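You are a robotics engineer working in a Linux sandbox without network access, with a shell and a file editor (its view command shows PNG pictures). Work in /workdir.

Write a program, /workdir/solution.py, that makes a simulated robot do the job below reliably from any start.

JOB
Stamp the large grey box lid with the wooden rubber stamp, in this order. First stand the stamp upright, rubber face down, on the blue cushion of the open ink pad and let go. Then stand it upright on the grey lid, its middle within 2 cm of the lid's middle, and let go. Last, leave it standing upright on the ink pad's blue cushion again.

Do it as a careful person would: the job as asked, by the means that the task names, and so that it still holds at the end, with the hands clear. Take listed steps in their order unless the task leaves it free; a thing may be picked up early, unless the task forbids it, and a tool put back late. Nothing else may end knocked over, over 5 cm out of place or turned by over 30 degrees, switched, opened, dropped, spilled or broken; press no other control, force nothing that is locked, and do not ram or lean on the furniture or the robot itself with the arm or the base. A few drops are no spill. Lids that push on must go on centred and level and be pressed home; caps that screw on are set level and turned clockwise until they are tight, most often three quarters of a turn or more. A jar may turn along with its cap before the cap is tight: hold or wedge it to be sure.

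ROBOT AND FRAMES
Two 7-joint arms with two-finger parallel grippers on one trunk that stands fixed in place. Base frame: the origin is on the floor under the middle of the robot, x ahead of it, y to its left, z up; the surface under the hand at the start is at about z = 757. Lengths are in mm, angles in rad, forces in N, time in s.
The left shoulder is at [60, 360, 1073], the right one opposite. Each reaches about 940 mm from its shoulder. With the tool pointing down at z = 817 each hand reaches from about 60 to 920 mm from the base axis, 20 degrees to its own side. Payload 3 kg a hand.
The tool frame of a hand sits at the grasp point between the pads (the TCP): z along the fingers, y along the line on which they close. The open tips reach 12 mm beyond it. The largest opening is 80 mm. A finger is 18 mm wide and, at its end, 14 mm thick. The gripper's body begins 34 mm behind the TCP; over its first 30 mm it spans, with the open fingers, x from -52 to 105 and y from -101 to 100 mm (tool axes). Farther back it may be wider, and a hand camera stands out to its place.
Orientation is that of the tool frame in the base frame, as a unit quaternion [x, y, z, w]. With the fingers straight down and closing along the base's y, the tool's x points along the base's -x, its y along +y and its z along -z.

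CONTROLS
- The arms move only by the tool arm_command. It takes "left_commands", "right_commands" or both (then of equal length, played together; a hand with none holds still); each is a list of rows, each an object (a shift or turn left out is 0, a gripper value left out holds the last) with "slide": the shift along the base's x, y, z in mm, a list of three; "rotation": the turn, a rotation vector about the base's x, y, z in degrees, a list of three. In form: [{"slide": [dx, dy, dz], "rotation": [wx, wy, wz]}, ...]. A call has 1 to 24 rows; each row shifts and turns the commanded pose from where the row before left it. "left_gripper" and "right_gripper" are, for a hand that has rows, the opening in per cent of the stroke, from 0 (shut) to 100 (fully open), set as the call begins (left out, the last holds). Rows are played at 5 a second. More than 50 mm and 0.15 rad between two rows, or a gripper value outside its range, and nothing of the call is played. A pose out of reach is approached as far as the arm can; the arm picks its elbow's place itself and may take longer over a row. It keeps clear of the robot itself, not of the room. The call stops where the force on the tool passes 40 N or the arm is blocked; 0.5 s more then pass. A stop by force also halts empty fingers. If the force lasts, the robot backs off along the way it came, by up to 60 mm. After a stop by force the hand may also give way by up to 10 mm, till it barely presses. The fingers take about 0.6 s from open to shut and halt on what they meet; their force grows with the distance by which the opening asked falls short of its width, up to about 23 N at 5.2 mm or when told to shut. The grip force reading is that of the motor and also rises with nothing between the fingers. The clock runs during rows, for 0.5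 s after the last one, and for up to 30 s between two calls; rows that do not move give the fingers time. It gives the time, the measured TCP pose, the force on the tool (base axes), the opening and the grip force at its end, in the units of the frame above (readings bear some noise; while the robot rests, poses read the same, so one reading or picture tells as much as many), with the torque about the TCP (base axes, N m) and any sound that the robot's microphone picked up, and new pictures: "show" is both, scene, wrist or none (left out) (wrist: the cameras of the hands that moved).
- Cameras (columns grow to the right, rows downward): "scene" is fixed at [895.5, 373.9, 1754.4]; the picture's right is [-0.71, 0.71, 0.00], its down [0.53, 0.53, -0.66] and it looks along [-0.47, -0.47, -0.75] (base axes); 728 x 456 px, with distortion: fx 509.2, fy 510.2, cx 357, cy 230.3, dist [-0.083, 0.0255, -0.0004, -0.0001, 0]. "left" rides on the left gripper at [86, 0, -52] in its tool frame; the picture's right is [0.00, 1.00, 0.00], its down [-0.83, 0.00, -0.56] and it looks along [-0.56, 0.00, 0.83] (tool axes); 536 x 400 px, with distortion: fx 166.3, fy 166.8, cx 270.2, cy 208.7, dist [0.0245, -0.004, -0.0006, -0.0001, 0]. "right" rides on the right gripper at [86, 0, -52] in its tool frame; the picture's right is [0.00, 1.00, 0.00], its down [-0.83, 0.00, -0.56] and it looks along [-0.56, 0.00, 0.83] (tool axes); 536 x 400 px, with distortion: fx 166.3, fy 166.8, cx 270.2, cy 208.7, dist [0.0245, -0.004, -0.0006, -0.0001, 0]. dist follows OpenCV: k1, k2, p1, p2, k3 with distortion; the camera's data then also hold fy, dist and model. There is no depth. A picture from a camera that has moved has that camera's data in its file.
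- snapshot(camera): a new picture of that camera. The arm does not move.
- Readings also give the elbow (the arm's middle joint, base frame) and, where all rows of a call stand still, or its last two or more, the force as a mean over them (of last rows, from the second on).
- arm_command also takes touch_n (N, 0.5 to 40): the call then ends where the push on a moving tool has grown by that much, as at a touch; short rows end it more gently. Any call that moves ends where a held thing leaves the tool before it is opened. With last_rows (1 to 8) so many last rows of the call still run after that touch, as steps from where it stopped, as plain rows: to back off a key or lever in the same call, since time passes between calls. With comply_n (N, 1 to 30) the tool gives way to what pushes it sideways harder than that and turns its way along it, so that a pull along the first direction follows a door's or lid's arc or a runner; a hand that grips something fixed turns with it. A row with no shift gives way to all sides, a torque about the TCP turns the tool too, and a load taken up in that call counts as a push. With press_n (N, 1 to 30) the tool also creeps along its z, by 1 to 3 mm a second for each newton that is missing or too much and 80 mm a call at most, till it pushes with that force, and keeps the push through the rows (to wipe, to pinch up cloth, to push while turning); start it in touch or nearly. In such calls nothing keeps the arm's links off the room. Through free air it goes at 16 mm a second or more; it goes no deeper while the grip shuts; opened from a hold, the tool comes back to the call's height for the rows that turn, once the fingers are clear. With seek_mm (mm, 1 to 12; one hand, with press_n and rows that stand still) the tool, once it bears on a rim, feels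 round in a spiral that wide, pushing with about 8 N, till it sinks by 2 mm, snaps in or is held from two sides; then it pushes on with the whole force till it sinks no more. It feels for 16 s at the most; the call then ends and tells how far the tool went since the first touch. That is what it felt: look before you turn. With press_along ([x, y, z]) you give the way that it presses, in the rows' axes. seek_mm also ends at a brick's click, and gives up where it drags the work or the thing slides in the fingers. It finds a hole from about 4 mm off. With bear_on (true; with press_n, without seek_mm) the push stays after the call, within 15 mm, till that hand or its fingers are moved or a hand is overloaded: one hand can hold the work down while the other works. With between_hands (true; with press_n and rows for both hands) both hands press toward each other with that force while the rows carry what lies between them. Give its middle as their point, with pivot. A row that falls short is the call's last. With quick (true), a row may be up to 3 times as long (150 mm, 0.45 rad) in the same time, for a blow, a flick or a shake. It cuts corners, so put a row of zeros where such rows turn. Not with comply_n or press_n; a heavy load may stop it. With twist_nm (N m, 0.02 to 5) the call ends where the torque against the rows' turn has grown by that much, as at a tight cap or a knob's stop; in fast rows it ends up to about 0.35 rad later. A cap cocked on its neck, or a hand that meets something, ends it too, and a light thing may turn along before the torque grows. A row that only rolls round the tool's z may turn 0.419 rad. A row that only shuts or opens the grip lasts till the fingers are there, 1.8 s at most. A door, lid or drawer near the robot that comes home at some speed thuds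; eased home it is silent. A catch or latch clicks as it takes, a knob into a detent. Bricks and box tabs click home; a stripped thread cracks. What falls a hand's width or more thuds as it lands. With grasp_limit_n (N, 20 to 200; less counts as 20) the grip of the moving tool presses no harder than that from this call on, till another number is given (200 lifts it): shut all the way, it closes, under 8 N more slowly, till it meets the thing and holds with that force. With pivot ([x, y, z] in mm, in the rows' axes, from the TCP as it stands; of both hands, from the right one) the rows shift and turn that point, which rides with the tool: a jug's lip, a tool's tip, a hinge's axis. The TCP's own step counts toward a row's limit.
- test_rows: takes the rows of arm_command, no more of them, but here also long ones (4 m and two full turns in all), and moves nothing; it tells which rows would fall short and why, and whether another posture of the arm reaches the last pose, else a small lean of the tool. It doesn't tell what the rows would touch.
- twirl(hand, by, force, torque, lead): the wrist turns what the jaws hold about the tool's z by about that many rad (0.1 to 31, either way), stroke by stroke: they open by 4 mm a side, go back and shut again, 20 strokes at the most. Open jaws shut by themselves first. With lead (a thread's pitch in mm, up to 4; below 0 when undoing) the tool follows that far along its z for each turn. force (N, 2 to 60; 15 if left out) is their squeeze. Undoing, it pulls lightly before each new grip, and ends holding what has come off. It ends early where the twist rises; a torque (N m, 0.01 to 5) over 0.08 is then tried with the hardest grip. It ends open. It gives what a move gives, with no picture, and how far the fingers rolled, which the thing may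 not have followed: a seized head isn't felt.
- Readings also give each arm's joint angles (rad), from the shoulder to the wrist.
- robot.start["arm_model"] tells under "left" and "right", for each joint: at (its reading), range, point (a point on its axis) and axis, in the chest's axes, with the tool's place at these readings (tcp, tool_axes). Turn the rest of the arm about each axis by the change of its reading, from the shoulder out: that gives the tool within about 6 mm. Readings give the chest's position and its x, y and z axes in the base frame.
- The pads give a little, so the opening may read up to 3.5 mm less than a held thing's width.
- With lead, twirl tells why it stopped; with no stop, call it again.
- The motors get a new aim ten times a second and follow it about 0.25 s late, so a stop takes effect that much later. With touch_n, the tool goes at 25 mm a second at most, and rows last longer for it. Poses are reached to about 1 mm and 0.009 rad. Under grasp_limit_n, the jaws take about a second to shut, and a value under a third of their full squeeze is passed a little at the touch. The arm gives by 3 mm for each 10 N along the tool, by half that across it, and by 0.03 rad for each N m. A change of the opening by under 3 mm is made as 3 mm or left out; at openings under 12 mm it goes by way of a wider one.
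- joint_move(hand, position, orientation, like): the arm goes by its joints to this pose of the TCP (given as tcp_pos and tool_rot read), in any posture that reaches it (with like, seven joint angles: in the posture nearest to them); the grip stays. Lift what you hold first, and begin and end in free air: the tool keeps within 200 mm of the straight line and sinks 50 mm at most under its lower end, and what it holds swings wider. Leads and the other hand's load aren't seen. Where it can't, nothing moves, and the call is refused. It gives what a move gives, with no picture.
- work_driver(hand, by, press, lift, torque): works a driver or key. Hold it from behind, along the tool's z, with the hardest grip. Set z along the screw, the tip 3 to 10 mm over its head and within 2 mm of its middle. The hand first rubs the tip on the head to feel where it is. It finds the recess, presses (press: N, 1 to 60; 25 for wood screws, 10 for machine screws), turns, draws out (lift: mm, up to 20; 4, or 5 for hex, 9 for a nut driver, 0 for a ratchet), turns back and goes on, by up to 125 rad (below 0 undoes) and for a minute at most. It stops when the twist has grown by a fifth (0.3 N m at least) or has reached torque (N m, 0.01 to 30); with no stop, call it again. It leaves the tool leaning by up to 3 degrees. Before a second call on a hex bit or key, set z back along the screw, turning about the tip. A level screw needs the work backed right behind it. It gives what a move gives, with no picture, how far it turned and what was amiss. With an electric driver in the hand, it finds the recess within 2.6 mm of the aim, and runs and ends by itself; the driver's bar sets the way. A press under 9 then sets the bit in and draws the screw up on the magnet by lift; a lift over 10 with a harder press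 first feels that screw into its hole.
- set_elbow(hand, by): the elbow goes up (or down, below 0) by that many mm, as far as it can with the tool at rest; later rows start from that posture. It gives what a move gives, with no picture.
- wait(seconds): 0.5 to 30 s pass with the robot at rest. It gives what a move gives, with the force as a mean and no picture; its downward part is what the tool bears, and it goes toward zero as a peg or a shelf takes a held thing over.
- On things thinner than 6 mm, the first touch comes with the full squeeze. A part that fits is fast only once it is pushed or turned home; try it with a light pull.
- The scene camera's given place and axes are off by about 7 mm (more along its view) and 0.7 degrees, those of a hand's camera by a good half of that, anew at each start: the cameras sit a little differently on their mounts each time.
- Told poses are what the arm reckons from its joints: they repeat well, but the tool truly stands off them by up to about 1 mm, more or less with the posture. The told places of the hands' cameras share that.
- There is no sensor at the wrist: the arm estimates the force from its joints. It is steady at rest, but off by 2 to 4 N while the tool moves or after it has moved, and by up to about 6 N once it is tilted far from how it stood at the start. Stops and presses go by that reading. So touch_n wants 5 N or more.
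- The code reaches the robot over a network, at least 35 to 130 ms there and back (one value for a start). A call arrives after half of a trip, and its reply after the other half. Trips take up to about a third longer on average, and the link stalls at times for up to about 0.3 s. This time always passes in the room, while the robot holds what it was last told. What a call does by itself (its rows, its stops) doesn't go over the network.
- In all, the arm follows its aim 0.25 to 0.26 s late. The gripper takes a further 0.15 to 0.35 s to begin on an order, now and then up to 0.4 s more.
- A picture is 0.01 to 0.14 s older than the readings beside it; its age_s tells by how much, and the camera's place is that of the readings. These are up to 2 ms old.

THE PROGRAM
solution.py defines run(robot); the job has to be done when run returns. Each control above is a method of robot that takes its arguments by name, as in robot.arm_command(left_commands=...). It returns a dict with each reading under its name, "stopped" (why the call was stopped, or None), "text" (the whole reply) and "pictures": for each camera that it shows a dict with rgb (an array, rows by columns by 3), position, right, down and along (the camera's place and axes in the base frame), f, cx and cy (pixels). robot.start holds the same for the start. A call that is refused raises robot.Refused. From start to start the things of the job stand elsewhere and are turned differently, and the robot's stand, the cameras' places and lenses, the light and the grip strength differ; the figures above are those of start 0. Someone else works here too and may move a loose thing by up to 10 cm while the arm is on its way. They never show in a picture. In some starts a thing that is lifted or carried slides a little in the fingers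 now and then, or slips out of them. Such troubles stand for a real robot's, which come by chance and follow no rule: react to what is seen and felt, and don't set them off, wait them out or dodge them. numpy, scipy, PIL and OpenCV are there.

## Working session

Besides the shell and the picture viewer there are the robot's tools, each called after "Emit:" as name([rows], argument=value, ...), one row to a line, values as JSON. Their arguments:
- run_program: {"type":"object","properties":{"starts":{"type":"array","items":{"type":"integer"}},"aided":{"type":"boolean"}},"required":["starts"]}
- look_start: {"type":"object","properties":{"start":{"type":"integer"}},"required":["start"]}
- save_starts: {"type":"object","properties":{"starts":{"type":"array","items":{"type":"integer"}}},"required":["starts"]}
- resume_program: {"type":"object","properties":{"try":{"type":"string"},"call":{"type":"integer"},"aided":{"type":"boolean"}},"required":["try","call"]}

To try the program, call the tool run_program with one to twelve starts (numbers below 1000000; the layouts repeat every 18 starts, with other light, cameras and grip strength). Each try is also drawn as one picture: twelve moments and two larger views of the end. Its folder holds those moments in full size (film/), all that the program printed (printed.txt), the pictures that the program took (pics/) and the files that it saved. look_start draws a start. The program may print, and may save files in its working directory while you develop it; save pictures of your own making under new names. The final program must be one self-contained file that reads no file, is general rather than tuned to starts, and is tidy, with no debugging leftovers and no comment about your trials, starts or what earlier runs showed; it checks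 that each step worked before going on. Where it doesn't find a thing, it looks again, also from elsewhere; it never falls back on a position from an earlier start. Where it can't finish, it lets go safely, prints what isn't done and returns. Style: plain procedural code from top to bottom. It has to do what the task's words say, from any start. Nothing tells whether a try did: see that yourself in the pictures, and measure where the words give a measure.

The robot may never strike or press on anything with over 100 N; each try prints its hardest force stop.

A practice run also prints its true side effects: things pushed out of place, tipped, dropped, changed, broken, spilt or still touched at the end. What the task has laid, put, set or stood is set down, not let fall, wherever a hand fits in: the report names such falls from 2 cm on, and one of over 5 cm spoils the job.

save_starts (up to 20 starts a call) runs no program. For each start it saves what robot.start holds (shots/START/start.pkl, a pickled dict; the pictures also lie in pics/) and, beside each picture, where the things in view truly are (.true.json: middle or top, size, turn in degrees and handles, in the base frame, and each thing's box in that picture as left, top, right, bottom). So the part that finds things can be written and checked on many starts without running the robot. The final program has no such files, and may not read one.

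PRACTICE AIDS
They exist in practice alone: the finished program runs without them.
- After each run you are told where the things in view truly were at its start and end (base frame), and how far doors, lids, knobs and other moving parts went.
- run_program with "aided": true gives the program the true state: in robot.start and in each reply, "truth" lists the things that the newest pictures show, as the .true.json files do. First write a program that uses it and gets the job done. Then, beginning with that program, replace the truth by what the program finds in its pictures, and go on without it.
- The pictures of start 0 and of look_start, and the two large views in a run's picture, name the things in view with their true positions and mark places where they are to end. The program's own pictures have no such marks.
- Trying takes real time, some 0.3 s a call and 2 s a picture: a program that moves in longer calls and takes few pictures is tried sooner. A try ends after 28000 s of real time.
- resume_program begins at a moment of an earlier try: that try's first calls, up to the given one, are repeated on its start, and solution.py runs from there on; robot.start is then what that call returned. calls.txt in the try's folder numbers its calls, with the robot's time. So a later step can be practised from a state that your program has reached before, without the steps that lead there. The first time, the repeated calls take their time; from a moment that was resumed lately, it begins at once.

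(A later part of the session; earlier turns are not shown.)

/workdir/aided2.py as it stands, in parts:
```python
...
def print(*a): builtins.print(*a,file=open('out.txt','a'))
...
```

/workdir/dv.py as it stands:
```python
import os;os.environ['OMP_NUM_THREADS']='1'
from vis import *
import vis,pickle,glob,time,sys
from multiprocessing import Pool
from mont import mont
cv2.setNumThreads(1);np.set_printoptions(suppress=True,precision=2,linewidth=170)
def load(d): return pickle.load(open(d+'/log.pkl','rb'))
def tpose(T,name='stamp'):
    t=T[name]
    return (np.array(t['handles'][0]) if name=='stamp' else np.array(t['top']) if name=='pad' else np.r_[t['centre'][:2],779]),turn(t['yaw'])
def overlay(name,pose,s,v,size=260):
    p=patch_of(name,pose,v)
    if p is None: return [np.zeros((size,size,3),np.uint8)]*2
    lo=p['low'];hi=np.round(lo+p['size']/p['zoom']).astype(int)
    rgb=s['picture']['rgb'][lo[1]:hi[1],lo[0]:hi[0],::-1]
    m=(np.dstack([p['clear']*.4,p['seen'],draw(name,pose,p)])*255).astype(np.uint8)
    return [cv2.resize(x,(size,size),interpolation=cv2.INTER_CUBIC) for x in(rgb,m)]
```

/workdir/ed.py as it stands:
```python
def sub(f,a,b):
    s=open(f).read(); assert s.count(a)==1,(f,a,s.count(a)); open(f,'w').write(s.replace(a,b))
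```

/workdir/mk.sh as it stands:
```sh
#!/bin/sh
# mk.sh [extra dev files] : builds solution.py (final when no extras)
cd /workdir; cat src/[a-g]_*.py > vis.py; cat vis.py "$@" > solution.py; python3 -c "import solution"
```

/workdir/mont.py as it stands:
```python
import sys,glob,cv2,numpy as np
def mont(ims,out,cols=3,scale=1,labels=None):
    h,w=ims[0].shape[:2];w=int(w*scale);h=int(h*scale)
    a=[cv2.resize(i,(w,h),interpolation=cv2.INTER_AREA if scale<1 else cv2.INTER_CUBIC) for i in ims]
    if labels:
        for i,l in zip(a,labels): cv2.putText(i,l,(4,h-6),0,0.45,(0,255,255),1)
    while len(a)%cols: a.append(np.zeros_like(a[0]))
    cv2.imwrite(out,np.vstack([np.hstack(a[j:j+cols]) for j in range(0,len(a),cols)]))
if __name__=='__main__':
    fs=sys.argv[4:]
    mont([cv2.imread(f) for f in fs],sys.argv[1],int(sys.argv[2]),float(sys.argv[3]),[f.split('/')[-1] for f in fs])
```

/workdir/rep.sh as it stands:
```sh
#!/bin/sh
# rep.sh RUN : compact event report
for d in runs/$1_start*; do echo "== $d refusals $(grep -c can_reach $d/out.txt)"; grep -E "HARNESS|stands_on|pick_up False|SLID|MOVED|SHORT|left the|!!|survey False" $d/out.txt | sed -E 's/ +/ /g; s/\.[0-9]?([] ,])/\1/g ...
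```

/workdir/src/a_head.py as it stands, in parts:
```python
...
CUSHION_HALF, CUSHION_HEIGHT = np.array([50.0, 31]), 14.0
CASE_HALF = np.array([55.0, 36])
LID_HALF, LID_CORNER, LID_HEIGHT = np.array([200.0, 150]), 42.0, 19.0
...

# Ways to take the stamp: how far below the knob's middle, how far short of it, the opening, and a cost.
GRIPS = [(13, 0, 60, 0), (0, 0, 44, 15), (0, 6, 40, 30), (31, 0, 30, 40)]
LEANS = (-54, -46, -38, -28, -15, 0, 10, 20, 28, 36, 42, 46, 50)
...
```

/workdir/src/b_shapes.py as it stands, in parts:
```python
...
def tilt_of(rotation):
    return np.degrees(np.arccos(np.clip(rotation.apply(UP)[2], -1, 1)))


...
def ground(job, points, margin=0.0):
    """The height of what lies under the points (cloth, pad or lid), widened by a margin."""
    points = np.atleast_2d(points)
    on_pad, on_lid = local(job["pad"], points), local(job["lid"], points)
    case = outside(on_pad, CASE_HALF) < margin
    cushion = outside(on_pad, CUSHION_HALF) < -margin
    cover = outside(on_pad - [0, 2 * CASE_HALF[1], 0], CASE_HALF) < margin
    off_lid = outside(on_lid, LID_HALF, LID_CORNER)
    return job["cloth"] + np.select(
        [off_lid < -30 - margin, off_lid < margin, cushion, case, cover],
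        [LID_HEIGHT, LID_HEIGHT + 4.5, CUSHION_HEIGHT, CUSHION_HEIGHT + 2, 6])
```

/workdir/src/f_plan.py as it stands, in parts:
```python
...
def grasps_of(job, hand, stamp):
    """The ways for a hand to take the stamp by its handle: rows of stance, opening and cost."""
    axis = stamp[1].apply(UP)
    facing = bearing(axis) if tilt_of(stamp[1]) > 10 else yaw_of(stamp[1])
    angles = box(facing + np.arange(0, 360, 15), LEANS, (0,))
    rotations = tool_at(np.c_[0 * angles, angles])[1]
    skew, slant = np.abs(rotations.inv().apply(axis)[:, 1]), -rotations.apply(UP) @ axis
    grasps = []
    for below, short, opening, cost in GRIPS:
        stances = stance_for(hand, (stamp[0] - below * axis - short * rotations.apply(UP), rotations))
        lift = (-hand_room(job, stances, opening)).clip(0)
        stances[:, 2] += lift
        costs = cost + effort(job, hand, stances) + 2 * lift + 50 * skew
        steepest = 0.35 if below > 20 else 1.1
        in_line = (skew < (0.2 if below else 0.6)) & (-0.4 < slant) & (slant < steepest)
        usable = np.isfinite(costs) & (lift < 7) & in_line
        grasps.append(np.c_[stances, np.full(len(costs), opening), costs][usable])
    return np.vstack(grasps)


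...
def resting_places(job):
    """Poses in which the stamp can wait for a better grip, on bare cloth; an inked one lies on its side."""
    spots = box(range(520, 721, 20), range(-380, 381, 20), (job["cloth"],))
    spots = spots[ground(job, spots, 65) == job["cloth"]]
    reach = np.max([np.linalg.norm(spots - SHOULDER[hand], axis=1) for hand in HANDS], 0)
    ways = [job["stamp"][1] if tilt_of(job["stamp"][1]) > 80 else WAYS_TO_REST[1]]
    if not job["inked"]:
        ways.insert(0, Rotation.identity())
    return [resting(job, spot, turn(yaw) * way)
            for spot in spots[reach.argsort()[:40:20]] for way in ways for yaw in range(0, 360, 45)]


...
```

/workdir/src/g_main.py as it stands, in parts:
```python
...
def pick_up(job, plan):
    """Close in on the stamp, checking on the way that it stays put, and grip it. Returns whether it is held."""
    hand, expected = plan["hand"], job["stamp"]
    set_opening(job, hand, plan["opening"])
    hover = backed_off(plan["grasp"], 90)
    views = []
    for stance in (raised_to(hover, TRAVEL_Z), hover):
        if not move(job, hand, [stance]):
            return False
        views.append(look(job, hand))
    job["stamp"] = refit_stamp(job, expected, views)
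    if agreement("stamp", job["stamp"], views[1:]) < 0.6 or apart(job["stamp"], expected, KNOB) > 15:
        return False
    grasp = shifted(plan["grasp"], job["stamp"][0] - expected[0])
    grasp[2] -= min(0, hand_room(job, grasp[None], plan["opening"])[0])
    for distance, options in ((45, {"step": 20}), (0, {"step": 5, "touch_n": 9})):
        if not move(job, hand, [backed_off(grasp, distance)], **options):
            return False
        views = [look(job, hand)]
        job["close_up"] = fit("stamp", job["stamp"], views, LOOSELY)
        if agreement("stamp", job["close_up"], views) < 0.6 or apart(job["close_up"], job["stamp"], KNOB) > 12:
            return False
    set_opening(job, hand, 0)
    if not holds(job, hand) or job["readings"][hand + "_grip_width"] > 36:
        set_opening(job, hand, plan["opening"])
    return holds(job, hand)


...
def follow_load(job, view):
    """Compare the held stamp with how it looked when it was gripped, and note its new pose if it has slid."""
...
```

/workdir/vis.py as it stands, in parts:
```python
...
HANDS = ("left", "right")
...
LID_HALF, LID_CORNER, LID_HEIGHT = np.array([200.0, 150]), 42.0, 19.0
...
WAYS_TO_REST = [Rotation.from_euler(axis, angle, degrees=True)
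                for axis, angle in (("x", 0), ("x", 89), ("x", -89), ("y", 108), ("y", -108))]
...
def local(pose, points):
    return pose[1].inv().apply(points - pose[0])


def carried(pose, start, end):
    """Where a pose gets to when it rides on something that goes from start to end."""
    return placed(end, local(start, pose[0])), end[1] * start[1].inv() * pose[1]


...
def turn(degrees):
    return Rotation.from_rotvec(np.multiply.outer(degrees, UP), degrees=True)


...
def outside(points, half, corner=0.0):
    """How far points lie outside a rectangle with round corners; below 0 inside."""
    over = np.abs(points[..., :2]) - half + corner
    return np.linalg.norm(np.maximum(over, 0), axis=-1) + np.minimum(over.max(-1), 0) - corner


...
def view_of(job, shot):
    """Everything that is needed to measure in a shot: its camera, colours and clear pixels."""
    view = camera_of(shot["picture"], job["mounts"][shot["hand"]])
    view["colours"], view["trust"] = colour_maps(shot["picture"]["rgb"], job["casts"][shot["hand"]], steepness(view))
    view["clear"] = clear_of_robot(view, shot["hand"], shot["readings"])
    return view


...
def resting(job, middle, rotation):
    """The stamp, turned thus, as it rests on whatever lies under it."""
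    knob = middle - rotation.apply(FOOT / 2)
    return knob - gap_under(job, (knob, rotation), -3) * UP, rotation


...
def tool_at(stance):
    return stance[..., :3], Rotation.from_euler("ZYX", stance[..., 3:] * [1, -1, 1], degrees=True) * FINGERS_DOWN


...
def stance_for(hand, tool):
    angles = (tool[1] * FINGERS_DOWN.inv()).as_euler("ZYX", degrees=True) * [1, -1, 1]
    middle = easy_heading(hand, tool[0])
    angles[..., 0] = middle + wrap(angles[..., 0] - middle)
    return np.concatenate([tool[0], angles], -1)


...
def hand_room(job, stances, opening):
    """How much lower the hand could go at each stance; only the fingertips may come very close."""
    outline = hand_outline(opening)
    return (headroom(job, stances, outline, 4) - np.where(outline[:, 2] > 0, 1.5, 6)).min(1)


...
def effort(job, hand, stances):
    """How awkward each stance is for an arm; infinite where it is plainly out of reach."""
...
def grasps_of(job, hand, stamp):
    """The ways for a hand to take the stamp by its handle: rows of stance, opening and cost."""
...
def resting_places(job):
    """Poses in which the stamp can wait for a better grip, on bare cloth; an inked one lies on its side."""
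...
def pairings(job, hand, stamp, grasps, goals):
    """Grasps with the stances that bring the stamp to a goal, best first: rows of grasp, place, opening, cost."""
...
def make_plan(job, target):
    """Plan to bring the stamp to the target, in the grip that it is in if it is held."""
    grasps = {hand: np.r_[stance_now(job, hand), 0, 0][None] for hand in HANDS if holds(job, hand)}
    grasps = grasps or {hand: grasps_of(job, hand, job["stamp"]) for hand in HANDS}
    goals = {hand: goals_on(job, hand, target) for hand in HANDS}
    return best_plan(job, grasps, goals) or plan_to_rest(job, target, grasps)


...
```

```bash
cd /workdir && grep -v can_reach runs/020_start63/out.txt | sed -E 's/ +/ /g; s/\.[0-9]?([] ,])/\1/g; s/\([0-9.]+s\)//' | cut -c1-210; echo; ./rep.sh 020 125 | awk '/start62/,/start63/'; cat t3.py | head -30
```

```text
 23 survey True cal True pad [ 638 -233 773] y-5 t0 TRUE [639, -232, 774] y-5 tNone lid [672 67 778] y2 t0 TRUE [673, 69, 772] y-178 t0 stamp [ 733 -357 820] y-90 t0 TRUE [734, -356, 821] y-90 t0 
 51 pick_up True w29 f24 [ 732 -360 820] y-90 t0 TRUE [734, -356, 821] y-90 t0 
 HARNESS DROP
 60 stands_on pad False [ 677 -251 789] y-1 t74 TRUE [677, -250, 790] y-1 t74 
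 60 make_plan pad right [ 677 -264 792 88 -28 -0 ] -> [ 637 -238 823 84 46 0 ] o60 from [ 677 -251 789] y-1 t74 TRUE [677, -250, 790] y-1 t74 
 74 pick_up True w28 f23 [ 677 -251 788] y-2 t77 TRUE [677, -250, 790] y-1 t74 
 87 look_closer !! 
 89 move right at [ 637 -238 821 84 46 0] wanted [ 637 -238 812 84 46 0] F[1, -4, 3] the force on the tool changed b 
 93 stands_on pad True [ 637 -232 834] y-5 t0 TRUE [638, -232, 835] y-5 t0 
 98 get_ready right [0.016, 0.218, -0.099, 2.084, 0.979, 1.094, -2.143] -> [0.079, -0.098, 0.136, 2.213, 0.01, 1.023, 0.206] 
 110 pick_up True w28 f23 [ 637 -232 834] y-5 t0 TRUE [638, -232, 835] y-5 t0 
 HARNESS DROP
 122 stands_on lid False [ 602 -169 781] y152 t89 TRUE [603, -168, 780] y152 t95 
 133 get_ready right [-1.292, 0.618, 1.487, 2.381, -0.185, 0.407, -0.956] -> [0.145, -0.094, 0.072, 2.21, 0.009, 1.026, 0.208] 
 133 make_plan lid right [ 608 -158 781 62 20 0 ] -> [672 67 826 134 -69 -0 ] o60 from [ 602 -169 781] y152 t89 TRUE [603, -168, 780] y152 t95 
 144 pick_up True w30 f23 [ 602 -169 781] y152 t90 TRUE [603, -168, 780] y152 t95 
 145 follow_load SLID [ 602 -170 807] y152 t90 -> [ 602 -172 810] y150 t87 TRUE [604, -168, 808] y150 t93 w30 
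 145 make_plan lid right [ 608 -159 807 62 19 0] -> [672 70 825 -61 -67 5 ] o0 from [ 602 -172 810] y150 t87 TRUE [604, -168, 808] y150 t93 
 147 follow_load SLID [ 613 -115 829] y123 t68 -> [ 620 -110 820] y123 t75 TRUE [616, -113, 826] y122 t74 w30 
 147 plan_to_rest !! False 
 147 make_plan lid None from [ 620 -110 820] y123 t75 TRUE [616, -113, 826] y122 t74 
 152 move right at [ 623 -107 794 34 0 1] wanted [ 623 -107 791 34 0 1] F[1, -1, 1] the force on the tool changed b 
 156 follow_flat MOVED pad [ 638 -233 773] y-5 t0 -> [ 638 -239 773] y-7 t0 TRUE [640, -239, 774] y-7 tNone 
 163 get_ready left [0.663, -0.782, -1.183, 2.311, -0.304, 1.15, -1.333] -> [0.668, -0.077, -0.353, 2.131, -0.028, 1.086, 0.33] 
 182 survey True cal True pad [ 639 -240 773] y-8 t0 TRUE [640, -239, 774] y-7 tNone lid [672 68 778] y2 t0 TRUE [673, 70, 772] y-178 t0 stamp [ 609 -106 774] y110 t106 TRUE [611, -105, 775] y110 t108 
 182 stands_on lid False [ 609 -106 774] y110 t106 TRUE [611, -105, 775] y110 t108 
 182 plan_to_rest !! False 
 182 make_plan lid None from [ 609 -106 774] y110 t106 TRUE [611, -105, 775] y110 t108 
 192 get_ready left [0.965, -0.037, -0.925, 2.131, 0.056, 1.005, -1.208] -> [0.963, -0.093, -0.635, 2.135, -0.072, 1.08, 0.363] 
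 195 get_ready right [0.951, -0.01, -0.99, 2.166, 0.089, 0.958, -1.306] -> [0.925, -0.119, -0.689, 2.208, -0.091, 1.026, 0.293] 
 212 survey True cal True pad [ 639 -240 773] y-7 t0 TRUE [640, -239, 774] y-7 tNone lid [672 68 778] y2 t0 TRUE [673, 70, 772] y-178 t0 stamp [ 609 -106 774] y109 t106 TRUE [611, -105, 775] y110 t108 
 212 stands_on lid False [ 609 -106 774] y109 t106 TRUE [611, -105, 775] y110 t108 
 212 plan_to_rest !! False 
 212 make_plan lid None from [ 609 -106 774] y109 t106 TRUE [611, -105, 775] y110 t108 
 225 get_ready left [1.588, -0.37, -1.463, 2.128, -0.337, 1.037, -0.92] -> [0.384, -0.072, -0.072, 2.129, -0.01, 1.086, 0.312] 
 230 get_ready right [1.543, -0.154, -1.553, 2.162, -0.087, 0.956, -1.182] -> [0.229, -0.091, -0.01, 2.206, 0, 1.03, 0.216] 
 248 survey True cal True pad [ 639 -240 773] y-7 t0 TRUE [640, -239, 774] y-7 tNone lid [672 68 778] y2 t0 TRUE [673, 70, 772] y-178 t0 stamp [ 609 -105 774] y109 t106 TRUE [611, -105, 775] y110 t108 
 248 stands_on lid False [ 609 -105 774] y109 t106 TRUE [611, -105, 775] y110 t108 
 248 plan_to_rest !! False 
 248 make_plan lid None from [ 609 -105 774] y109 t106 TRUE [611, -105, 775] y110 t108 
 279 survey True cal True pad [ 638 -239 773] y-7 t0 TRUE [640, -239, 774] y-7 tNone lid [672 68 778] y2 t0 TRUE [673, 70, 772] y-178 t0 stamp [ 609 -106 774] y109 t106 TRUE [611, -105, 775] y110 t108 
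 279 stands_on lid False [ 609 -106 774] y109 t106 TRUE [611, -105, 775] y110 t108 
 279 plan_to_rest !! False 
 279 make_plan lid None from [ 609 -106 774] y109 t106 TRUE [611, -105, 775] y110 t108 
 309 survey True cal True pad [ 638 -239 773] y-8 t0 TRUE [640, -239, 774] y-7 tNone lid [672 68 778] y2 t0 TRUE [673, 70, 772] y-178 t0 stamp [ 609 -106 774] y109 t106 TRUE [611, -105, 775] y110 t108 
 309 stands_on lid False [ 609 -106 774] y109 t106 TRUE [611, -105, 775] y110 t108 
 309 plan_to_rest !! False 
 309 make_plan lid None from [ 609 -106 774] y109 t106 TRUE [611, -105, 775] y110 t108 
 320 get_ready left [1.25, -0.065, -1.204, 2.133, 0.028, 1.002, -1.196] -> [1.15, -0.108, -0.817, 2.131, -0.093, 1.089, 0.384] 
 340 survey True cal True pad [ 638 -239 773] y-7 t0 TRUE [640, -239, 774] y-7 tNone lid [672 68 778] y2 t0 TRUE [673, 70, 772] y-178 t0 stamp [ 609 -106 774] y109 t106 TRUE [611, -105, 775] y110 t108 
 340 stands_on lid False [ 609 -106 774] y109 t106 TRUE [611, -105, 775] y110 t108 
 340 plan_to_rest !! False 
 340 make_plan lid None from [ 609 -106 774] y109 t106 TRUE [611, -105, 775] y110 t108 
 353 get_ready left [1.649, -0.565, -1.459, 2.107, -0.546, 1.121, -0.777] -> [0.33, -0.075, -0.017, 2.136, -0.005, 1.077, 0.312] 
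 373 survey True cal True pad [ 639 -240 773] y-7 t0 TRUE [640, -239, 774] y-7 tNone lid [672 68 778] y2 t0 TRUE [673, 70, 772] y-178 t0 stamp [ 609 -105 774] y109 t106 TRUE [611, -105, 775] y110 t108 
 373 stands_on lid False [ 609 -105 774] y109 t106 TRUE [611, -105, 775] y110 t108 
 373 plan_to_rest !! False 
 373 make_plan lid None from [ 609 -105 774] y109 t106 TRUE [611, -105, 775] y110 t108 
 386 get_ready right [1.028, 0.002, -1.068, 2.161, 0.103, 0.956, -1.319] -> [0.981, -0.129, -0.744, 2.204, -0.105, 1.037, 0.298] 
 403 survey True cal True pad [ 639 -240 773] y-8 t0 TRUE [640, -239, 774] y-7 tNone lid [672 68 778] y2 t0 TRUE [673, 70, 772] y-178 t0 stamp [ 609 -106 774] y109 t106 TRUE [611, -105, 775] y110 t108 
 403 stands_on lid False [ 609 -106 774] y109 t106 TRUE [611, -105, 775] y110 t108 
 403 plan_to_rest !! False 
 403 make_plan lid None from [ 609 -106 774] y109 t106 TRUE [611, -105, 775] y110 t108 
 418 get_ready right [1.545, -0.271, -1.532, 2.162, -0.223, 0.97, -1.086] -> [0.26, -0.096, -0.042, 2.211, -0.005, 1.025, 0.216] 
 436 survey True cal True pad [ 638 -239 773] y-8 t0 TRUE [640, -239, 774] y-7 tNone lid [672 68 778] y2 t0 TRUE [673, 70, 772] y-178 t0 stamp [ 609 -105 774] y109 t106 TRUE [611, -105, 775] y110 t108 
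 436 stands_on lid False [ 609 -105 774] y109 t106 TRUE [611, -105, 775] y110 t108 
 436 plan_to_rest !! False 
 436 make_plan lid None from [ 609 -105 774] y109 t106 TRUE [611, -105, 775] y110 t108 
 446 get_ready left [1.279, -0.075, -1.229, 2.138, 0.009, 0.998, -1.178] -> [1.161, -0.112, -0.827, 2.136, -0.098, 1.08, 0.384] 
 466 survey True cal True pad [ 639 -240 773] y-7 t0 TRUE [640, -239, 774] y-7 tNone lid [672 68 778] y2 t0 TRUE [673, 70, 772] y-178 t0 stamp [ 609 -105 774] y110 t106 TRUE [611, -105, 775] y110 t108 
 466 stands_on lid False [ 609 -105 774] y110 t106 TRUE [611, -105, 775] y110 t108 

== runs/020_start62 refusals 3
 HARNESS DROP
 72 stands_on pad False [ 554 -323 775] y21 t89 TRUE [554, -328, 776] y20 t89 
 92 follow_load SLID [ 552 -325 795] y21 t89 -> [ 553 -327 797] y17 t88 TRUE [554, -328, 797] y20 t89 w25 
 95 follow_flat MOVED pad [ 426 -393 774] y-37 t0 -> [ 436 -389 774] y-37 t0 TRUE [436, -391, 774] y-37 tNone 
 101 follow_load SLID [ 442 -386 849] y-34 t5 -> [ 442 -386 852] y-34 t6 TRUE [441, -388, 849] y-33 t6 w24 
 141 stands_on pad True [ 433 -388 835] y-40 t0 TRUE [433, -390, 835] y-38 t0 
 HARNESS DROP
 172 move right at [ 604 -124 849 -0 -52 -0] wanted [ 609 -124 852 -0 -53 -0] F[-0, 2, 0] SHORT 
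 174 move right at [ 606 -125 907 -0 -53 -0] wanted [ 609 -124 990 -0 -53 -0] F[1, 1, -0] SHORT 
 174 stands_on lid False [ 563 -146 775] y-105 t89 TRUE [563, -148, 776] y-105 t89 
 182 plan_to_rest !! True 
 194 pick_up False w43 f0 [ 563 -147 775] y-105 t89 TRUE [563, -148, 776] y-105 t89 
 197 stands_on lid False [ 564 -147 775] y-105 t89 TRUE [563, -148, 776] y-105 t89 
 215 pick_up False w40 f0 [ 563 -146 775] y-105 t89 TRUE [563, -148, 776] y-105 t89 
 216 move right at [ 617 -176 840 -30 -54 0] wanted [ 618 -176 844 -30 -54 0] F[0, -0, -1] SHORT 
 218 stands_on lid False [ 565 -146 775] y-101 t89 TRUE [565, -147, 776] y-101 t89 
 218 plan_to_rest !! True 
 243 stands_on lid False [ 549 -184 775] y-101 t89 TRUE [548, -185, 776] y-101 t89 
 269 look_closer !! 
 276 stands_on lid True [667 76 840] y-70 t0 TRUE [667, 74, 840] y-70 t0 
 HARNESS DROP
 311 stands_on pad False [697 42 794] y-5 t89 TRUE [698, 44, 795] y176 t89 
 326 pick_up False w60 f0 [697 41 794] y-4 t89 TRUE [698, 44, 795] y176 t89 
 329 stands_on pad False [698 45 794] y175 t89 TRUE [698, 44, 795] y176 t89 
 374 stands_on pad True [ 439 -387 835] y-37 t0 TRUE [439, -386, 835] y-37 t0 
== runs/020_start63 refusals 3
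from dv import *
d,t0,t1=sys.argv[1],float(sys.argv[2]),float(sys.argv[3])
L=[e for e in load(d) if t0<=e['readings']['clock']<=t1][:12]
ims=[]
for e in L:
    v=view_of(e['job'],e);im=e['picture']['rgb'][...,::-1].copy()
    c=project(v,np.array(e['T']['stamp']['centre'],float)); r=max(30,90*166/depth_in(v,np.array(e['T']['stamp']['centre'],float)))
    M=np.array([[150/r,0,150-c[0]*150/r],[0,150/r,150-c[1]*150/r]])
    im=cv2.warpAffine(im,M,(300,300),flags=cv2.INTER_CUBIC);cv2.putText(im,'%s %s %.0f'%(e['tag'],e['hand'][0],e['readings']['clock']),(2,14),0,.5,(0,255,255));ims.append(im)
while len(ims)%6: ims.append(0*ims[0])
cv2.imwrite('pics/t3.png',np.vstack([np.hstack(ims[i:i+6]) for i in range(0,len(ims),6)]))
```

View /workdir/runs/020_start63/film.png

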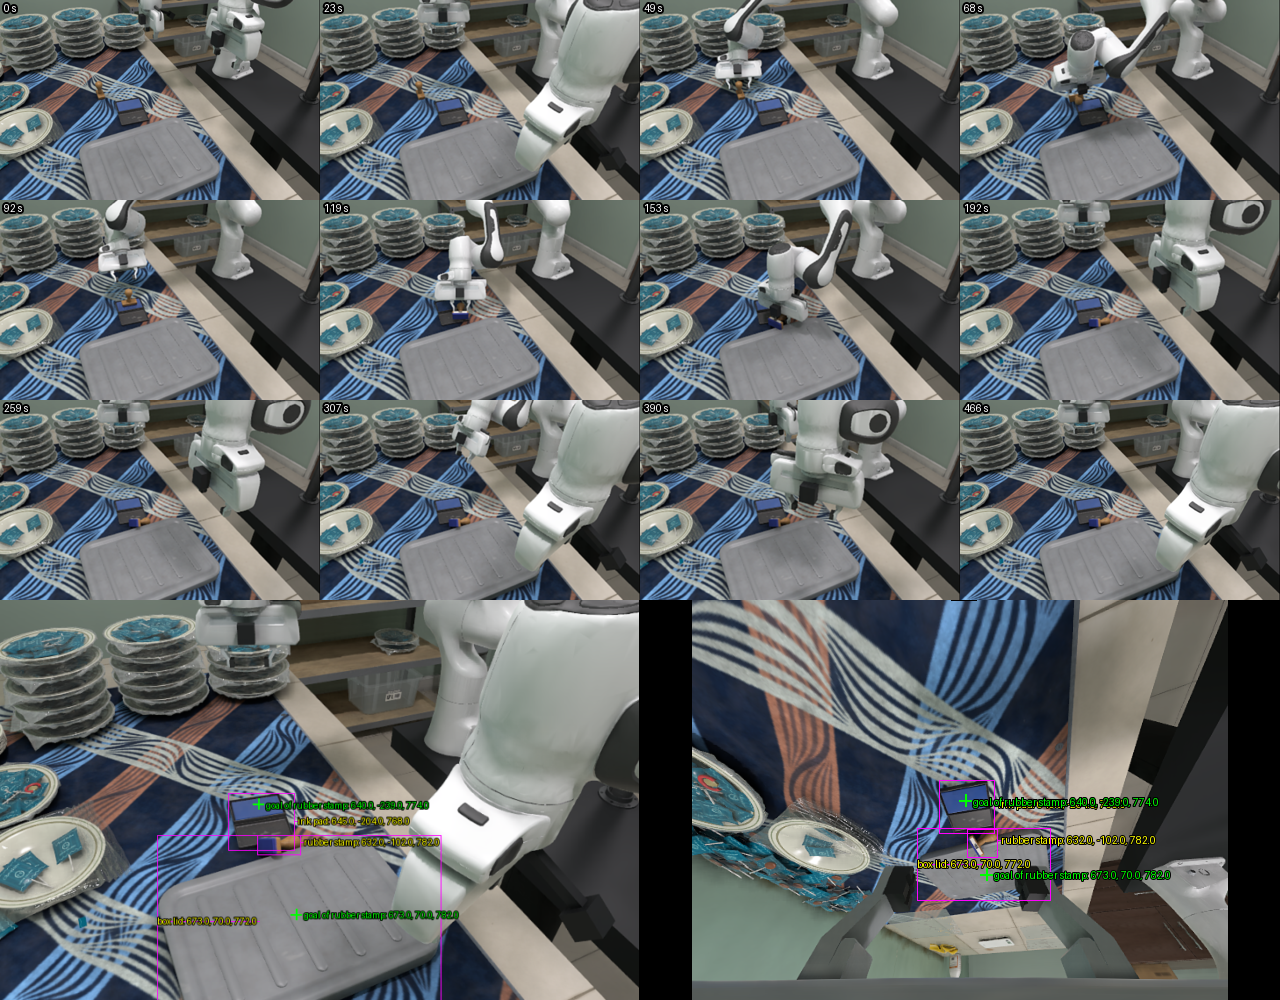

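```bash
cd /workdir && grep -v can_reach runs/020_start62/out.txt | sed -E 's/ +/ /g; s/\.[0-9]?([] ,])/\1/g; s/\([0-9.]+s\)//' | cut -c1-200 | head -12; cat dv.py; python3 - <<'EOF'
from dv import *
for d in ('runs/020_start62','runs/020_start63'):
    last=None
    for e in pickle.load(open(d+'/log.pkl','rb')):
        p=e['T'].get('pad',{}).get('top')
        if p!=last: print(d,e['readings']['clock'],e['tag'],e['hand'],p);last=p
EOF
nproc
```

```text
 24 survey True cal True pad [ 426 -393 774] y-37 t0 TRUE [424, -396, 774] y-37 tNone lid [666 74 779] y80 t0 TRUE [667, 74, 772] y-99 t0 stamp [ 646 -297 821] y-90 t0 TRUE [646, -298, 821] y-90 t0 
 57 pick_up True w28 f28 [ 648 -298 821] y-90 t0 TRUE [646, -298, 821] y-90 t0 
 HARNESS DROP
 72 stands_on pad False [ 554 -323 775] y21 t89 TRUE [554, -328, 776] y20 t89 
 72 make_plan pad right [ 549 -311 782 111 20 -0 ] -> [ 430 -388 822 53 -69 0 ] o60 from [ 554 -323 775] y21 t89 TRUE [554, -328, 776] y20 t89 
 89 move right at [ 548 -314 783 110 20 -0 ] wanted [ 548 -313 782 111 20 -0 ] F[1, 0, 2] the force on the tool changed b 
 91 pick_up True w25 f30 [ 553 -325 775] y21 t89 TRUE [554, -328, 776] y20 t89 
 92 follow_load SLID [ 552 -325 795] y21 t89 -> [ 553 -327 797] y17 t88 TRUE [554, -328, 797] y20 t89 w25 
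 92 make_plan pad right [ 547 -312 803 110 20 0] -> [ 429 -388 819 61 -67 9] o0 from [ 553 -327 797] y17 t88 TRUE [554, -328, 797] y20 t89 
 95 follow_flat MOVED pad [ 426 -393 774] y-37 t0 -> [ 436 -389 774] y-37 t0 TRUE [436, -391, 774] y-37 tNone 
 95 make_plan pad right [ 511 -337 822 95 -7 2] -> [ 440 -384 819 61 -67 9] o0 from [ 513 -354 824] y2 t60 TRUE [513, -354, 823] y4 t61 
 101 follow_load SLID [ 442 -386 849] y-34 t5 -> [ 442 -386 852] y-34 t6 TRUE [441, -388, 849] y-33 t6 w24 
import os;os.environ['OMP_NUM_THREADS']='1'
from vis import *
import vis,pickle,glob,time,sys
from multiprocessing import Pool
from mont import mont
cv2.setNumThreads(1);np.set_printoptions(suppress=True,precision=2,linewidth=170)
def load(d): return pickle.load(open(d+'/log.pkl','rb'))
def tpose(T,name='stamp'):
    t=T[name]
    return (np.array(t['handles'][0]) if name=='stamp' else np.array(t['top']) if name=='pad' else np.r_[t['centre'][:2],779]),turn(t['yaw'])
def overlay(name,pose,s,v,size=260):
    p=patch_of(name,pose,v)
    if p is None: return [np.zeros((size,size,3),np.uint8)]*2
    lo=p['low'];hi=np.round(lo+p['size']/p['zoom']).astype(int)
    rgb=s['picture']['rgb'][lo[1]:hi[1],lo[0]:hi[0],::-1]
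    m=(np.dstack([p['clear']*.4,p['seen'],draw(name,pose,p)])*255).astype(np.uint8)
    return [cv2.resize(x,(size,size),interpolation=cv2.INTER_CUBIC) for x in(rgb,m)]
runs/020_start62 7.4 survey left [424.0, -396.0, 774.0]
runs/020_start62 89.5 pick_up right [425.0, -396.0, 774.0]
runs/020_start62 92.1 carry right [436.0, -391.0, 774.0]
runs/020_start63 6.5 survey left [639.0, -232.0, 774.0]
runs/020_start63 120.9 take_stock right [639.0, -234.0, 774.0]
runs/020_start63 145.1 carry right [640.0, -239.0, 774.0]
2
```

```bash
cd /workdir && cat > ev9.py <<'EOF'
import sys,glob,pickle,os
os.environ['OMP_NUM_THREADS']='1';os.environ['OPENBLAS_NUM_THREADS']='1'
import vis
from vis import *
from multiprocessing import Pool
vis.can_reach=lambda *a:True
vis.call_hand=lambda *a:None
# layouts: stamp xy, pad xy yaw, lid xy yaw
LAY=[(676,-395,536,-340,174,559,117,-37),(866,-79,479,-187,165,574,63,169),(647,-312,556,-161,-18,640,173,-5),(852,-233,749,-82,-93,649,256,-121),(655,-151,464,-414,-160,603,199,-110),(584,-214,753,-351,-14,631,251,88),(904,-358,642,-248,110,758,216,-98),(682,-210,542,-117,22,704,261,76),(646,-298,424,-396,-37,667,74,-99),(734,-356,639,-232,-5,673,69,-178),(601,-262,513,-76,-35,560,241,177),(826,-205,543,-373,-116,514,247,101),(602,-127,684,-299,19,603,162,24),(551,-223,661,-174,-49,621,180,-171),(638,-161,585,-364,73,670,94,166),(741,-312,689,-137,-83,685,219,-112),(811,-123,447,-327,-109,613,181,47),(834,-92,797,-274,-50,765,224,-73)]
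def mkjob(L):
    return dict(cloth=760.,pad=(np.array([L[2],L[3],774.]),turn(L[4])),lid=(np.array([L[5],L[6],779.]),turn(L[7])),missed=[],hand='right',inked=True,shut=dict(left=False,right=False))
def one(i):
    g=np.random.default_rng(i);L=LAY[i%18];job=mkjob(L)
    u=g.random();spot=u*job['pad'][0]+(1-u)*job['lid'][0]+[*g.uniform(-50,50,2),0]
    w=g.choice([1,2,1,2,3,4]);job['stamp']=resting(job,spot,turn(g.uniform(0,360))*WAYS_TO_REST[w])
    target=g.choice(['pad','lid'])
    n=sum(len(grasps_of(job,h,job['stamp'])) for h in HANDS)
    p=make_plan(job,target)
    direct=p and np.linalg.norm((p['goal'][0]-job[target][0])[:2])<30
    return i,w,target,n,p is not None,bool(direct),job['stamp'][0].round(),round(float(outside(local(job['lid'],job['stamp'][0]),LID_HALF,LID_CORNER)))
if __name__=='__main__':
    R=Pool().map(one,range(int(sys.argv[1])))
    print(len(R),'no plan',sum(not r[4] for r in R),'no grasp',sum(r[3]==0 for r in R),'direct',sum(r[5] for r in R))
    for r in R:
        if not r[4]: print(*r)
EOF
./mk.sh; time timeout 550 python3 ev9.py 360
```

```text
360 no plan 1 no grasp 1 direct 350
359 2 lid 0 False False [820.   7. 775.] 24
real	2m2.241s
user	3m59.546s
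sys	0m0.408s
```

```bash
cd /workdir/src && PYTHONPATH=/workdir python3 - <<'EOF'
from ed import sub
sub('a_head.py','''GRIPS = [(13, 0, 60, 0), (0, 0, 44, 15), (0, 6, 40, 30), (31, 0, 30, 40)]''',
'''GRIPS = [(13, 0, 60, 0), (0, 0, 44, 15), (0, 6, 40, 30), (31, 0, 30, 40), (49, 0, 72, 90)]''')
sub('b_shapes.py','''    case = outside(on_pad, CASE_HALF) < margin
    cushion = outside(on_pad, CUSHION_HALF) < -margin
    cover = outside(on_pad - [0, 2 * CASE_HALF[1], 0], CASE_HALF) < margin
    off_lid = outside(on_lid, LID_HALF, LID_CORNER)
    return job["cloth"] + np.select(
        [off_lid < -30 - margin, off_lid < margin, cushion, case, cover],
        [LID_HEIGHT, LID_HEIGHT + 4.5, CUSHION_HEIGHT, CUSHION_HEIGHT + 2, 6])
''','''    on_cover = on_pad - [0, 2 * CASE_HALF[1], 0]
    off_lid = outside(on_lid, LID_HALF, LID_CORNER)
    faces_and_rims = [
        (off_lid < -30 - margin, LID_HEIGHT), (off_lid < margin, LID_HEIGHT + 4.5),
        (outside(on_pad, CUSHION_HALF) < -margin, CUSHION_HEIGHT), (outside(on_pad, CASE_HALF) < margin, 16),
        (outside(on_cover, CUSHION_HALF) < -margin, 6), (outside(on_cover, CASE_HALF) < margin, 9)]
    return job["cloth"] + np.select(*zip(*faces_and_rims))
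''')
sub('f_plan.py','''    """The ways for a hand to take the stamp by its handle: rows of stance, opening and cost."""''',
'''    """The ways for a hand to take the stamp: rows of stance, opening and cost."""''')
sub('f_plan.py','''    ways = [job["stamp"][1] if tilt_of(job["stamp"][1]) > 80 else WAYS_TO_REST[1]]
    if not job["inked"]:
        ways.insert(0, Rotation.identity())
''','''    ways = WAYS_TO_REST[1:] if job["inked"] else WAYS_TO_REST
''')
sub('g_main.py','''job["readings"][hand + "_grip_width"] > 36:''','''job["readings"][hand + "_grip_width"] > plan["opening"] - 6:''')
EOF
cd /workdir; ./mk.sh; cat > t7.py <<'EOF'
from dv import *
vis.can_reach=lambda *a:True
vis.call_hand=lambda *a:None
L=load('runs/020_start63')
for t in (147,175):
    e=[e for e in L if e['readings']['clock']>=t][0]
    job=dict(e['job'],readings=e['readings'],missed=[])
    if t==147:
        job['shut']=dict(left=False,right=True);follow_load(job,view_of(job,e))
    else: job=dict(L[-1]['job'],readings=L[-1]['readings'],missed=[])
    t0=time.time();p=make_plan(job,'lid');print(t,job['stamp'][0],tilt_of(job['stamp'][1]),p and (p['hand'],p['grasp'],p['place'],p['opening'],p['goal'][0],tilt_of(p['goal'][1])),time.time()-t0)
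EOF
python3 t7.py; grep -n "" runs/020_start63/calls.txt | sed -n '118,150p' | cut -c1-110
```

```text
147 [ 620.66 -110.5   820.28] 75.32532322843633 ('right', array([ 623.6 , -107.4 ,  822.1 ,   35.02,    0.45,    1.06]), array([ 501.75, -140.24,  777.68,  -43.15,   14.05,   -2.18]), np.float64(0.0), array([ 498.44, -138.44,  774.97]), np.float64(89.0)) 0.5485494136810303
175 [ 609.36 -105.92  774.53] 105.88069411211112 None 0.06757688522338867
118:118 153.8 s arm_command
119:119 155.0 s arm_command
120:120 155.1 s snapshot
121:121 156.3 s arm_command
122:122 156.4 s snapshot
123:123 156.6 s snapshot
124:124 160.8 s arm_command
125:125 163.8 s arm_command
126:126 165.4 s arm_command
127:127 165.5 s snapshot
128:128 166.3 s arm_command
129:129 166.4 s snapshot
130:130 168.5 s arm_command
131:131 168.6 s snapshot
132:132 170.6 s arm_command
133:133 170.7 s snapshot
134:134 173.5 s arm_command
135:135 173.6 s snapshot
136:136 176.2 s arm_command
137:137 176.3 s snapshot
138:138 179.0 s arm_command
139:139 179.1 s snapshot
140:140 182.0 s arm_command
141:141 182.1 s snapshot
142:142 192.4 s arm_command
143:143 195.0 s arm_command
144:144 195.8 s arm_command
145:145 196.1 s snapshot
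146:146 196.9 s arm_command
147:147 197.0 s snapshot
148:148 199.0 s arm_command
149:149 199.1 s snapshot
150:150 201.1 s arm_command
```

```bash
cd /workdir/src && PYTHONPATH=/workdir python3 - <<'EOF'
from ed import sub
sub('a_head.py','''# Ways to take the stamp: how far below the knob's middle, how far short of it, the opening, and a cost.
GRIPS = [(13, 0, 60, 0), (0, 0, 44, 15), (0, 6, 40, 30), (31, 0, 30, 40), (49, 0, 72, 90)]''',
'''# Ways to take the stamp, by its knob, its neck or its block: how far below the knob's middle, how far
# short of the axis, how much higher still will do, the opening, and a cost.
GRIPS = [(13, 0, 7, 60, 0), (0, 0, 7, 44, 15), (0, 6, 7, 40, 30), (31, 0, 7, 30, 40), (49, 0, 15, 72, 90)]''')
sub('f_plan.py','''    for below, short, opening, cost in GRIPS:''','''    for below, short, most_lift, opening, cost in GRIPS:''')
sub('f_plan.py','''(lift < 7) & in_line''','''(lift < most_lift) & in_line''')
EOF
cd /workdir; ./mk.sh; python3 t7.py; timeout 500 python3 ev9.py 360; ./mk.sh dev_tail.py
```

```text
147 [ 620.66 -110.5   820.28] 75.32532322843633 ('right', array([ 623.6 , -107.4 ,  822.1 ,   35.02,    0.45,    1.06]), array([ 501.75, -140.24,  777.68,  -43.15,   14.05,   -2.18]), np.float64(0.0), array([ 498.44, -138.44,  774.97]), np.float64(89.0)) 0.5433750152587891
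175 [ 609.36 -105.92  774.53] 105.88069411211112 None 0.3054628372192383
360 no plan 1 no grasp 1 direct 350
359 2 lid 0 False False [820.   7. 775.] 24
```

```bash
cd /workdir && cat > t8.py <<'EOF'
from dv import *
vis.can_reach=lambda *a:True
vis.call_hand=lambda *a:None
L=load('runs/020_start63')
job=dict(L[-1]['job'],readings=L[-1]['readings'],missed=[])
for h in HANDS:
    G=grasps_of(job,h,job['stamp']);print(h,len(G));print(G[G[:,-1].argsort()][:5])
    for rest in resting_places(job)[16:32:2]:
        if not len(G): continue
        places=stance_for(h,carried(tool_at(G[:,:6]),job['stamp'],rest))
        ok=np.isfinite(effort(job,h,places))
        print(rest[0],round(tilt_of(rest[1])),ok.sum(),hand_room(job,places,60).max().round(),len(pairings(job,h,job['stamp'],G,[(rest,0)])))
EOF
python3 t8.py
```

```text
left 8
[[ 656.04  -99.39  796.73    7.96   -0.      0.     72.    109.31]
 [ 656.04  -99.39  798.11    7.96   10.      0.     72.    117.07]
 [ 656.04  -99.39  796.73 -172.04   -0.      0.     72.    122.64]
 [ 656.04  -99.39  799.09    7.96   20.      0.     72.    124.02]
 [ 656.04  -99.39  799.55    7.96   28.      0.     72.    128.95]]
[ 549.01 -160.    774.64] 108 0 -176.0 0
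[ 520.   -130.99  774.64] 108 0 -176.0 0
[ 490.99 -160.    774.64] 108 0 -195.0 0
[ 520.   -189.01  774.64] 108 0 -176.0 0
[ 490.99 -160.    774.64] 108 0 -36.0 0
[ 520.   -189.01  774.64] 108 0 -38.0 0
[ 549.01 -160.    774.64] 108 8 -53.0 0
[ 520.   -130.99  774.64] 108 5 -30.0 0
right 8
[[656.04 -99.39 796.73   7.96  -0.     0.    72.   107.79]
 [656.04 -99.39 798.11   7.96  10.     0.    72.   115.55]
 [656.04 -99.39 799.09   7.96  20.     0.    72.   122.49]
 [656.04 -99.39 799.55   7.96  28.     0.    72.   127.43]
 [656.04 -99.39 796.73 187.96  -0.     0.    72.   130.09]]
[ 549.01 -160.    774.64] 108 0 -176.0 0
[ 520.   -130.99  774.64] 108 0 -176.0 0
[ 490.99 -160.    774.64] 108 0 -195.0 0
[ 520.   -189.01  774.64] 108 0 -176.0 0
[ 490.99 -160.    774.64] 108 8 -36.0 0
[ 520.   -189.01  774.64] 108 6 -38.0 0
[ 549.01 -160.    774.64] 108 8 -53.0 0
[ 520.   -130.99  774.64] 108 5 -30.0 0
```

```bash
cd /workdir/src && PYTHONPATH=/workdir python3 - <<'EOF'
from ed import sub
sub('f_plan.py','''    ways = WAYS_TO_REST[1:] if job["inked"] else WAYS_TO_REST
''','''    ways = WAYS_TO_REST[1:3] if job["inked"] else WAYS_TO_REST[:3]
    if tilt_of(job["stamp"][1]) > 60:
        ways.append(job["stamp"][1])
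''')
EOF
cd /workdir; ./mk.sh; python3 t7.py; ./mk.sh dev_tail.py
```

```text
147 [ 620.66 -110.5   820.28] 75.32532322843633 ('right', array([ 623.6 , -107.4 ,  822.1 ,   35.02,    0.45,    1.06]), array([ 501.75, -140.24,  777.68,  -43.15,   14.05,   -2.18]), np.float64(0.0), array([ 498.44, -138.44,  774.97]), np.float64(89.0)) 0.44576501846313477
175 [ 609.36 -105.92  774.53] 105.88069411211112 ('right', array([656.04, -99.39, 796.73,   7.96,  -0.  ,   0.  ]), array([ 537.62, -157.54,  796.73,    7.96,   -0.  ,    0.  ]), np.float64(72.0), array([ 490.95, -164.06,  774.53]), np.float64(105.88069411211112)) 0.5587081909179688
```

Emit:
resume_program(try="020_start63", call=141, aided=true)

```text
start 63: the program ran to its end; ended at 446 s after 227 calls; force stops 0; side effects: none; picture: runs/021_start63/film.png
truly, at the start (base frame, mm): rubber stamp middle [734.0, -356.0, 799.0], turned -90.0 degrees; ink pad top [639.0, -232.0, 774.0], turned -5.0 degrees; box lid middle [673.0, 69.0, 772.0], turned -178.0 degrees; ink pad middle [642.0, -196.0, 768.0], turned -5.0 degrees
truly, at the end (base frame, mm): rubber stamp middle [638.0, -251.0, 813.0], turned -7.0 degrees; ink pad top [638.0, -252.0, 774.0], turned -9.0 degrees; box lid middle [673.0, 70.0, 772.0], turned -178.0 degrees; ink pad middle [644.0, -216.0, 768.0], turned -9.0 degrees; empty spare bag middle [477.0, 883.0, 757.0]
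```

```bash
cd /workdir && grep -v -E "can_reach|get_ready" runs/021_start63/out.txt | sed -E 's/ +/ /g; s/\.[0-9]?([] ,])/\1/g; s/\([0-9.]+s\)//' | cut -c1-190; python3 - <<'EOF'
from dv import *
last=None
for e in load('runs/021_start63'):
    p=e['T'].get('pad',{}).get('top')
    if p!=last: print(e['readings']['clock'],e['tag'],e['hand'],p);last=p
EOF
```

```text
 206 survey True cal True pad [ 639 -239 773] y-8 t0 TRUE [640, -239, 774] y-7 tNone lid [672 68 778] y2 t0 TRUE [673, 70, 772] y-178 t0 stamp [ 609 -105 774] y109 t105 TRUE [611, -105, 775]
 225 plan_to_rest !! True 
 225 make_plan pad right [656 -99 796 7 -0 0 ] -> [ 537 -157 796 7 -0 0 ] o72 from [ 609 -105 774] y109 t105 TRUE [611, -105, 775] y110 t108 
 234 pick_up False w71 f0 [ 609 -105 775] y106 t103 TRUE [611, -105, 775] y110 t108 
 237 stands_on pad False [ 628 -101 820] y-166 t0 TRUE [611, -105, 775] y110 t108 
 237 make_plan pad right [ 628 -101 807 29 -0 0 ] -> [ 639 -239 821 7 -0 0 ] o60 from [ 628 -101 820] y-166 t0 TRUE [611, -105, 775] y110 t108 
 246 pick_up False w59 f0 [ 615 -111 840] y-164 t7 TRUE [611, -105, 775] y110 t108 
 248 stands_on pad False [ 627 -102 820] y-170 t0 TRUE [611, -105, 775] y110 t108 
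 248 make_plan pad right [ 627 -102 807 55 -0 0 ] -> [ 639 -239 821 37 -0 0 ] o60 from [ 627 -102 820] y-170 t0 TRUE [611, -105, 775] y110 t108 
 257 pick_up False w59 f0 [ 624 -120 838] y-167 t16 TRUE [611, -105, 775] y110 t108 
 260 stands_on pad False [ 607 -106 781] y98 t102 TRUE [611, -105, 775] y110 t108 
 260 plan_to_rest !! True 
 260 make_plan pad right [ 655 -102 797 5 10 0 ] -> [ 538 -158 790 5 10 0 ] o72 from [ 607 -106 781] y98 t102 TRUE [611, -105, 775] y110 t108 
 273 pick_up True w53 f22 [ 609 -105 776] y107 t103 TRUE [611, -105, 775] y109 t107 
 274 move right at [ 657 -100 831 5 9 -0 ] wanted [ 658 -101 837 5 10 -0] F[1, -1, -0] the held thing left the tool; t 
 277 follow_flat MOVED pad [ 639 -239 773] y-8 t0 -> [ 637 -251 773] y-9 t0 TRUE [638, -251, 774] y-9 tNone 
 304 survey True cal True pad [ 637 -251 773] y-9 t0 TRUE [638, -251, 774] y-9 tNone lid [672 69 778] y2 t0 TRUE [673, 70, 772] y-178 t0 stamp [ 614 -119 774] y98 t89 TRUE [615, -119, 776] y
 304 stands_on pad False [ 614 -119 774] y98 t89 TRUE [615, -119, 776] y98 t89 
 318 make_plan pad left [ 609 -121 784 -157 -54 0 ] -> [ 628 -230 838 -91 38 -12] o40 from [ 614 -119 774] y98 t89 TRUE [615, -119, 776] y98 t89 
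 336 pick_up False w39 f0 [ 614 -118 774] y98 t89 TRUE [615, -119, 776] y98 t89 
 337 move left at [ 556 -142 838 -157 -54 -0] wanted [ 558 -143 843 -157 -54 0] F[0, -0, -1] SHORT 
 338 stands_on pad False [ 614 -121 774] y99 t89 TRUE [616, -121, 776] y99 t89 
 353 make_plan pad right [ 609 -122 784 189 -54 0 ] -> [ 636 -260 839 81 35 0 ] o40 from [ 614 -121 774] y99 t89 TRUE [616, -121, 776] y99 t89 
 370 pick_up True w29 f23 [ 616 -122 774] y99 t89 TRUE [616, -121, 776] y99 t89 
 385 move right at [ 636 -261 839 81 34 -0] wanted [ 636 -261 827 81 34 -0] F[2, -2, 2] the force on the tool changed b 
 388 stands_on pad True [ 637 -253 834] y-9 t0 TRUE [638, -253, 835] y-9 t0 
 388 make_plan lid right [ 637 -253 821 21 -0 0 ] -> [672 69 826 22 -0 0 ] o60 from [ 637 -253 834] y-9 t0 TRUE [638, -253, 835] y-9 t0 
 403 pick_up True w26 f23 [ 637 -253 834] y-7 t0 TRUE [638, -253, 835] y-9 t0 
 413 move right at [674 70 826 22 0 -0] wanted [673 69 815 22 0 -0] F[1, -0, 0] the force on the tool changed b 
 417 stands_on lid True [673 68 839] y-7 t0 TRUE [673, 69, 840] y-7 t0 
 417 make_plan pad right [673 68 826 22 -0 0 ] -> [ 637 -251 821 21 -0 0 ] o60 from [673 68 839] y-7 t0 TRUE [673, 69, 840] y-7 t0 
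 429 pick_up True w27 f24 [672 68 839] y-7 t0 TRUE [673, 69, 840] y-7 t0 
 440 move right at [ 638 -251 821 21 0 -0] wanted [ 637 -251 811 21 0 -0] F[0, -1, -0] the force on the tool changed b 
 444 stands_on pad True [ 637 -251 834] y-6 t0 TRUE [638, -251, 835] y-7 t0 
189.8 survey left [640.0, -239.0, 774.0]
276.1 take_stock right [638.0, -251.0, 774.0]
337.3 take_stock left [638.0, -252.0, 774.0]
```

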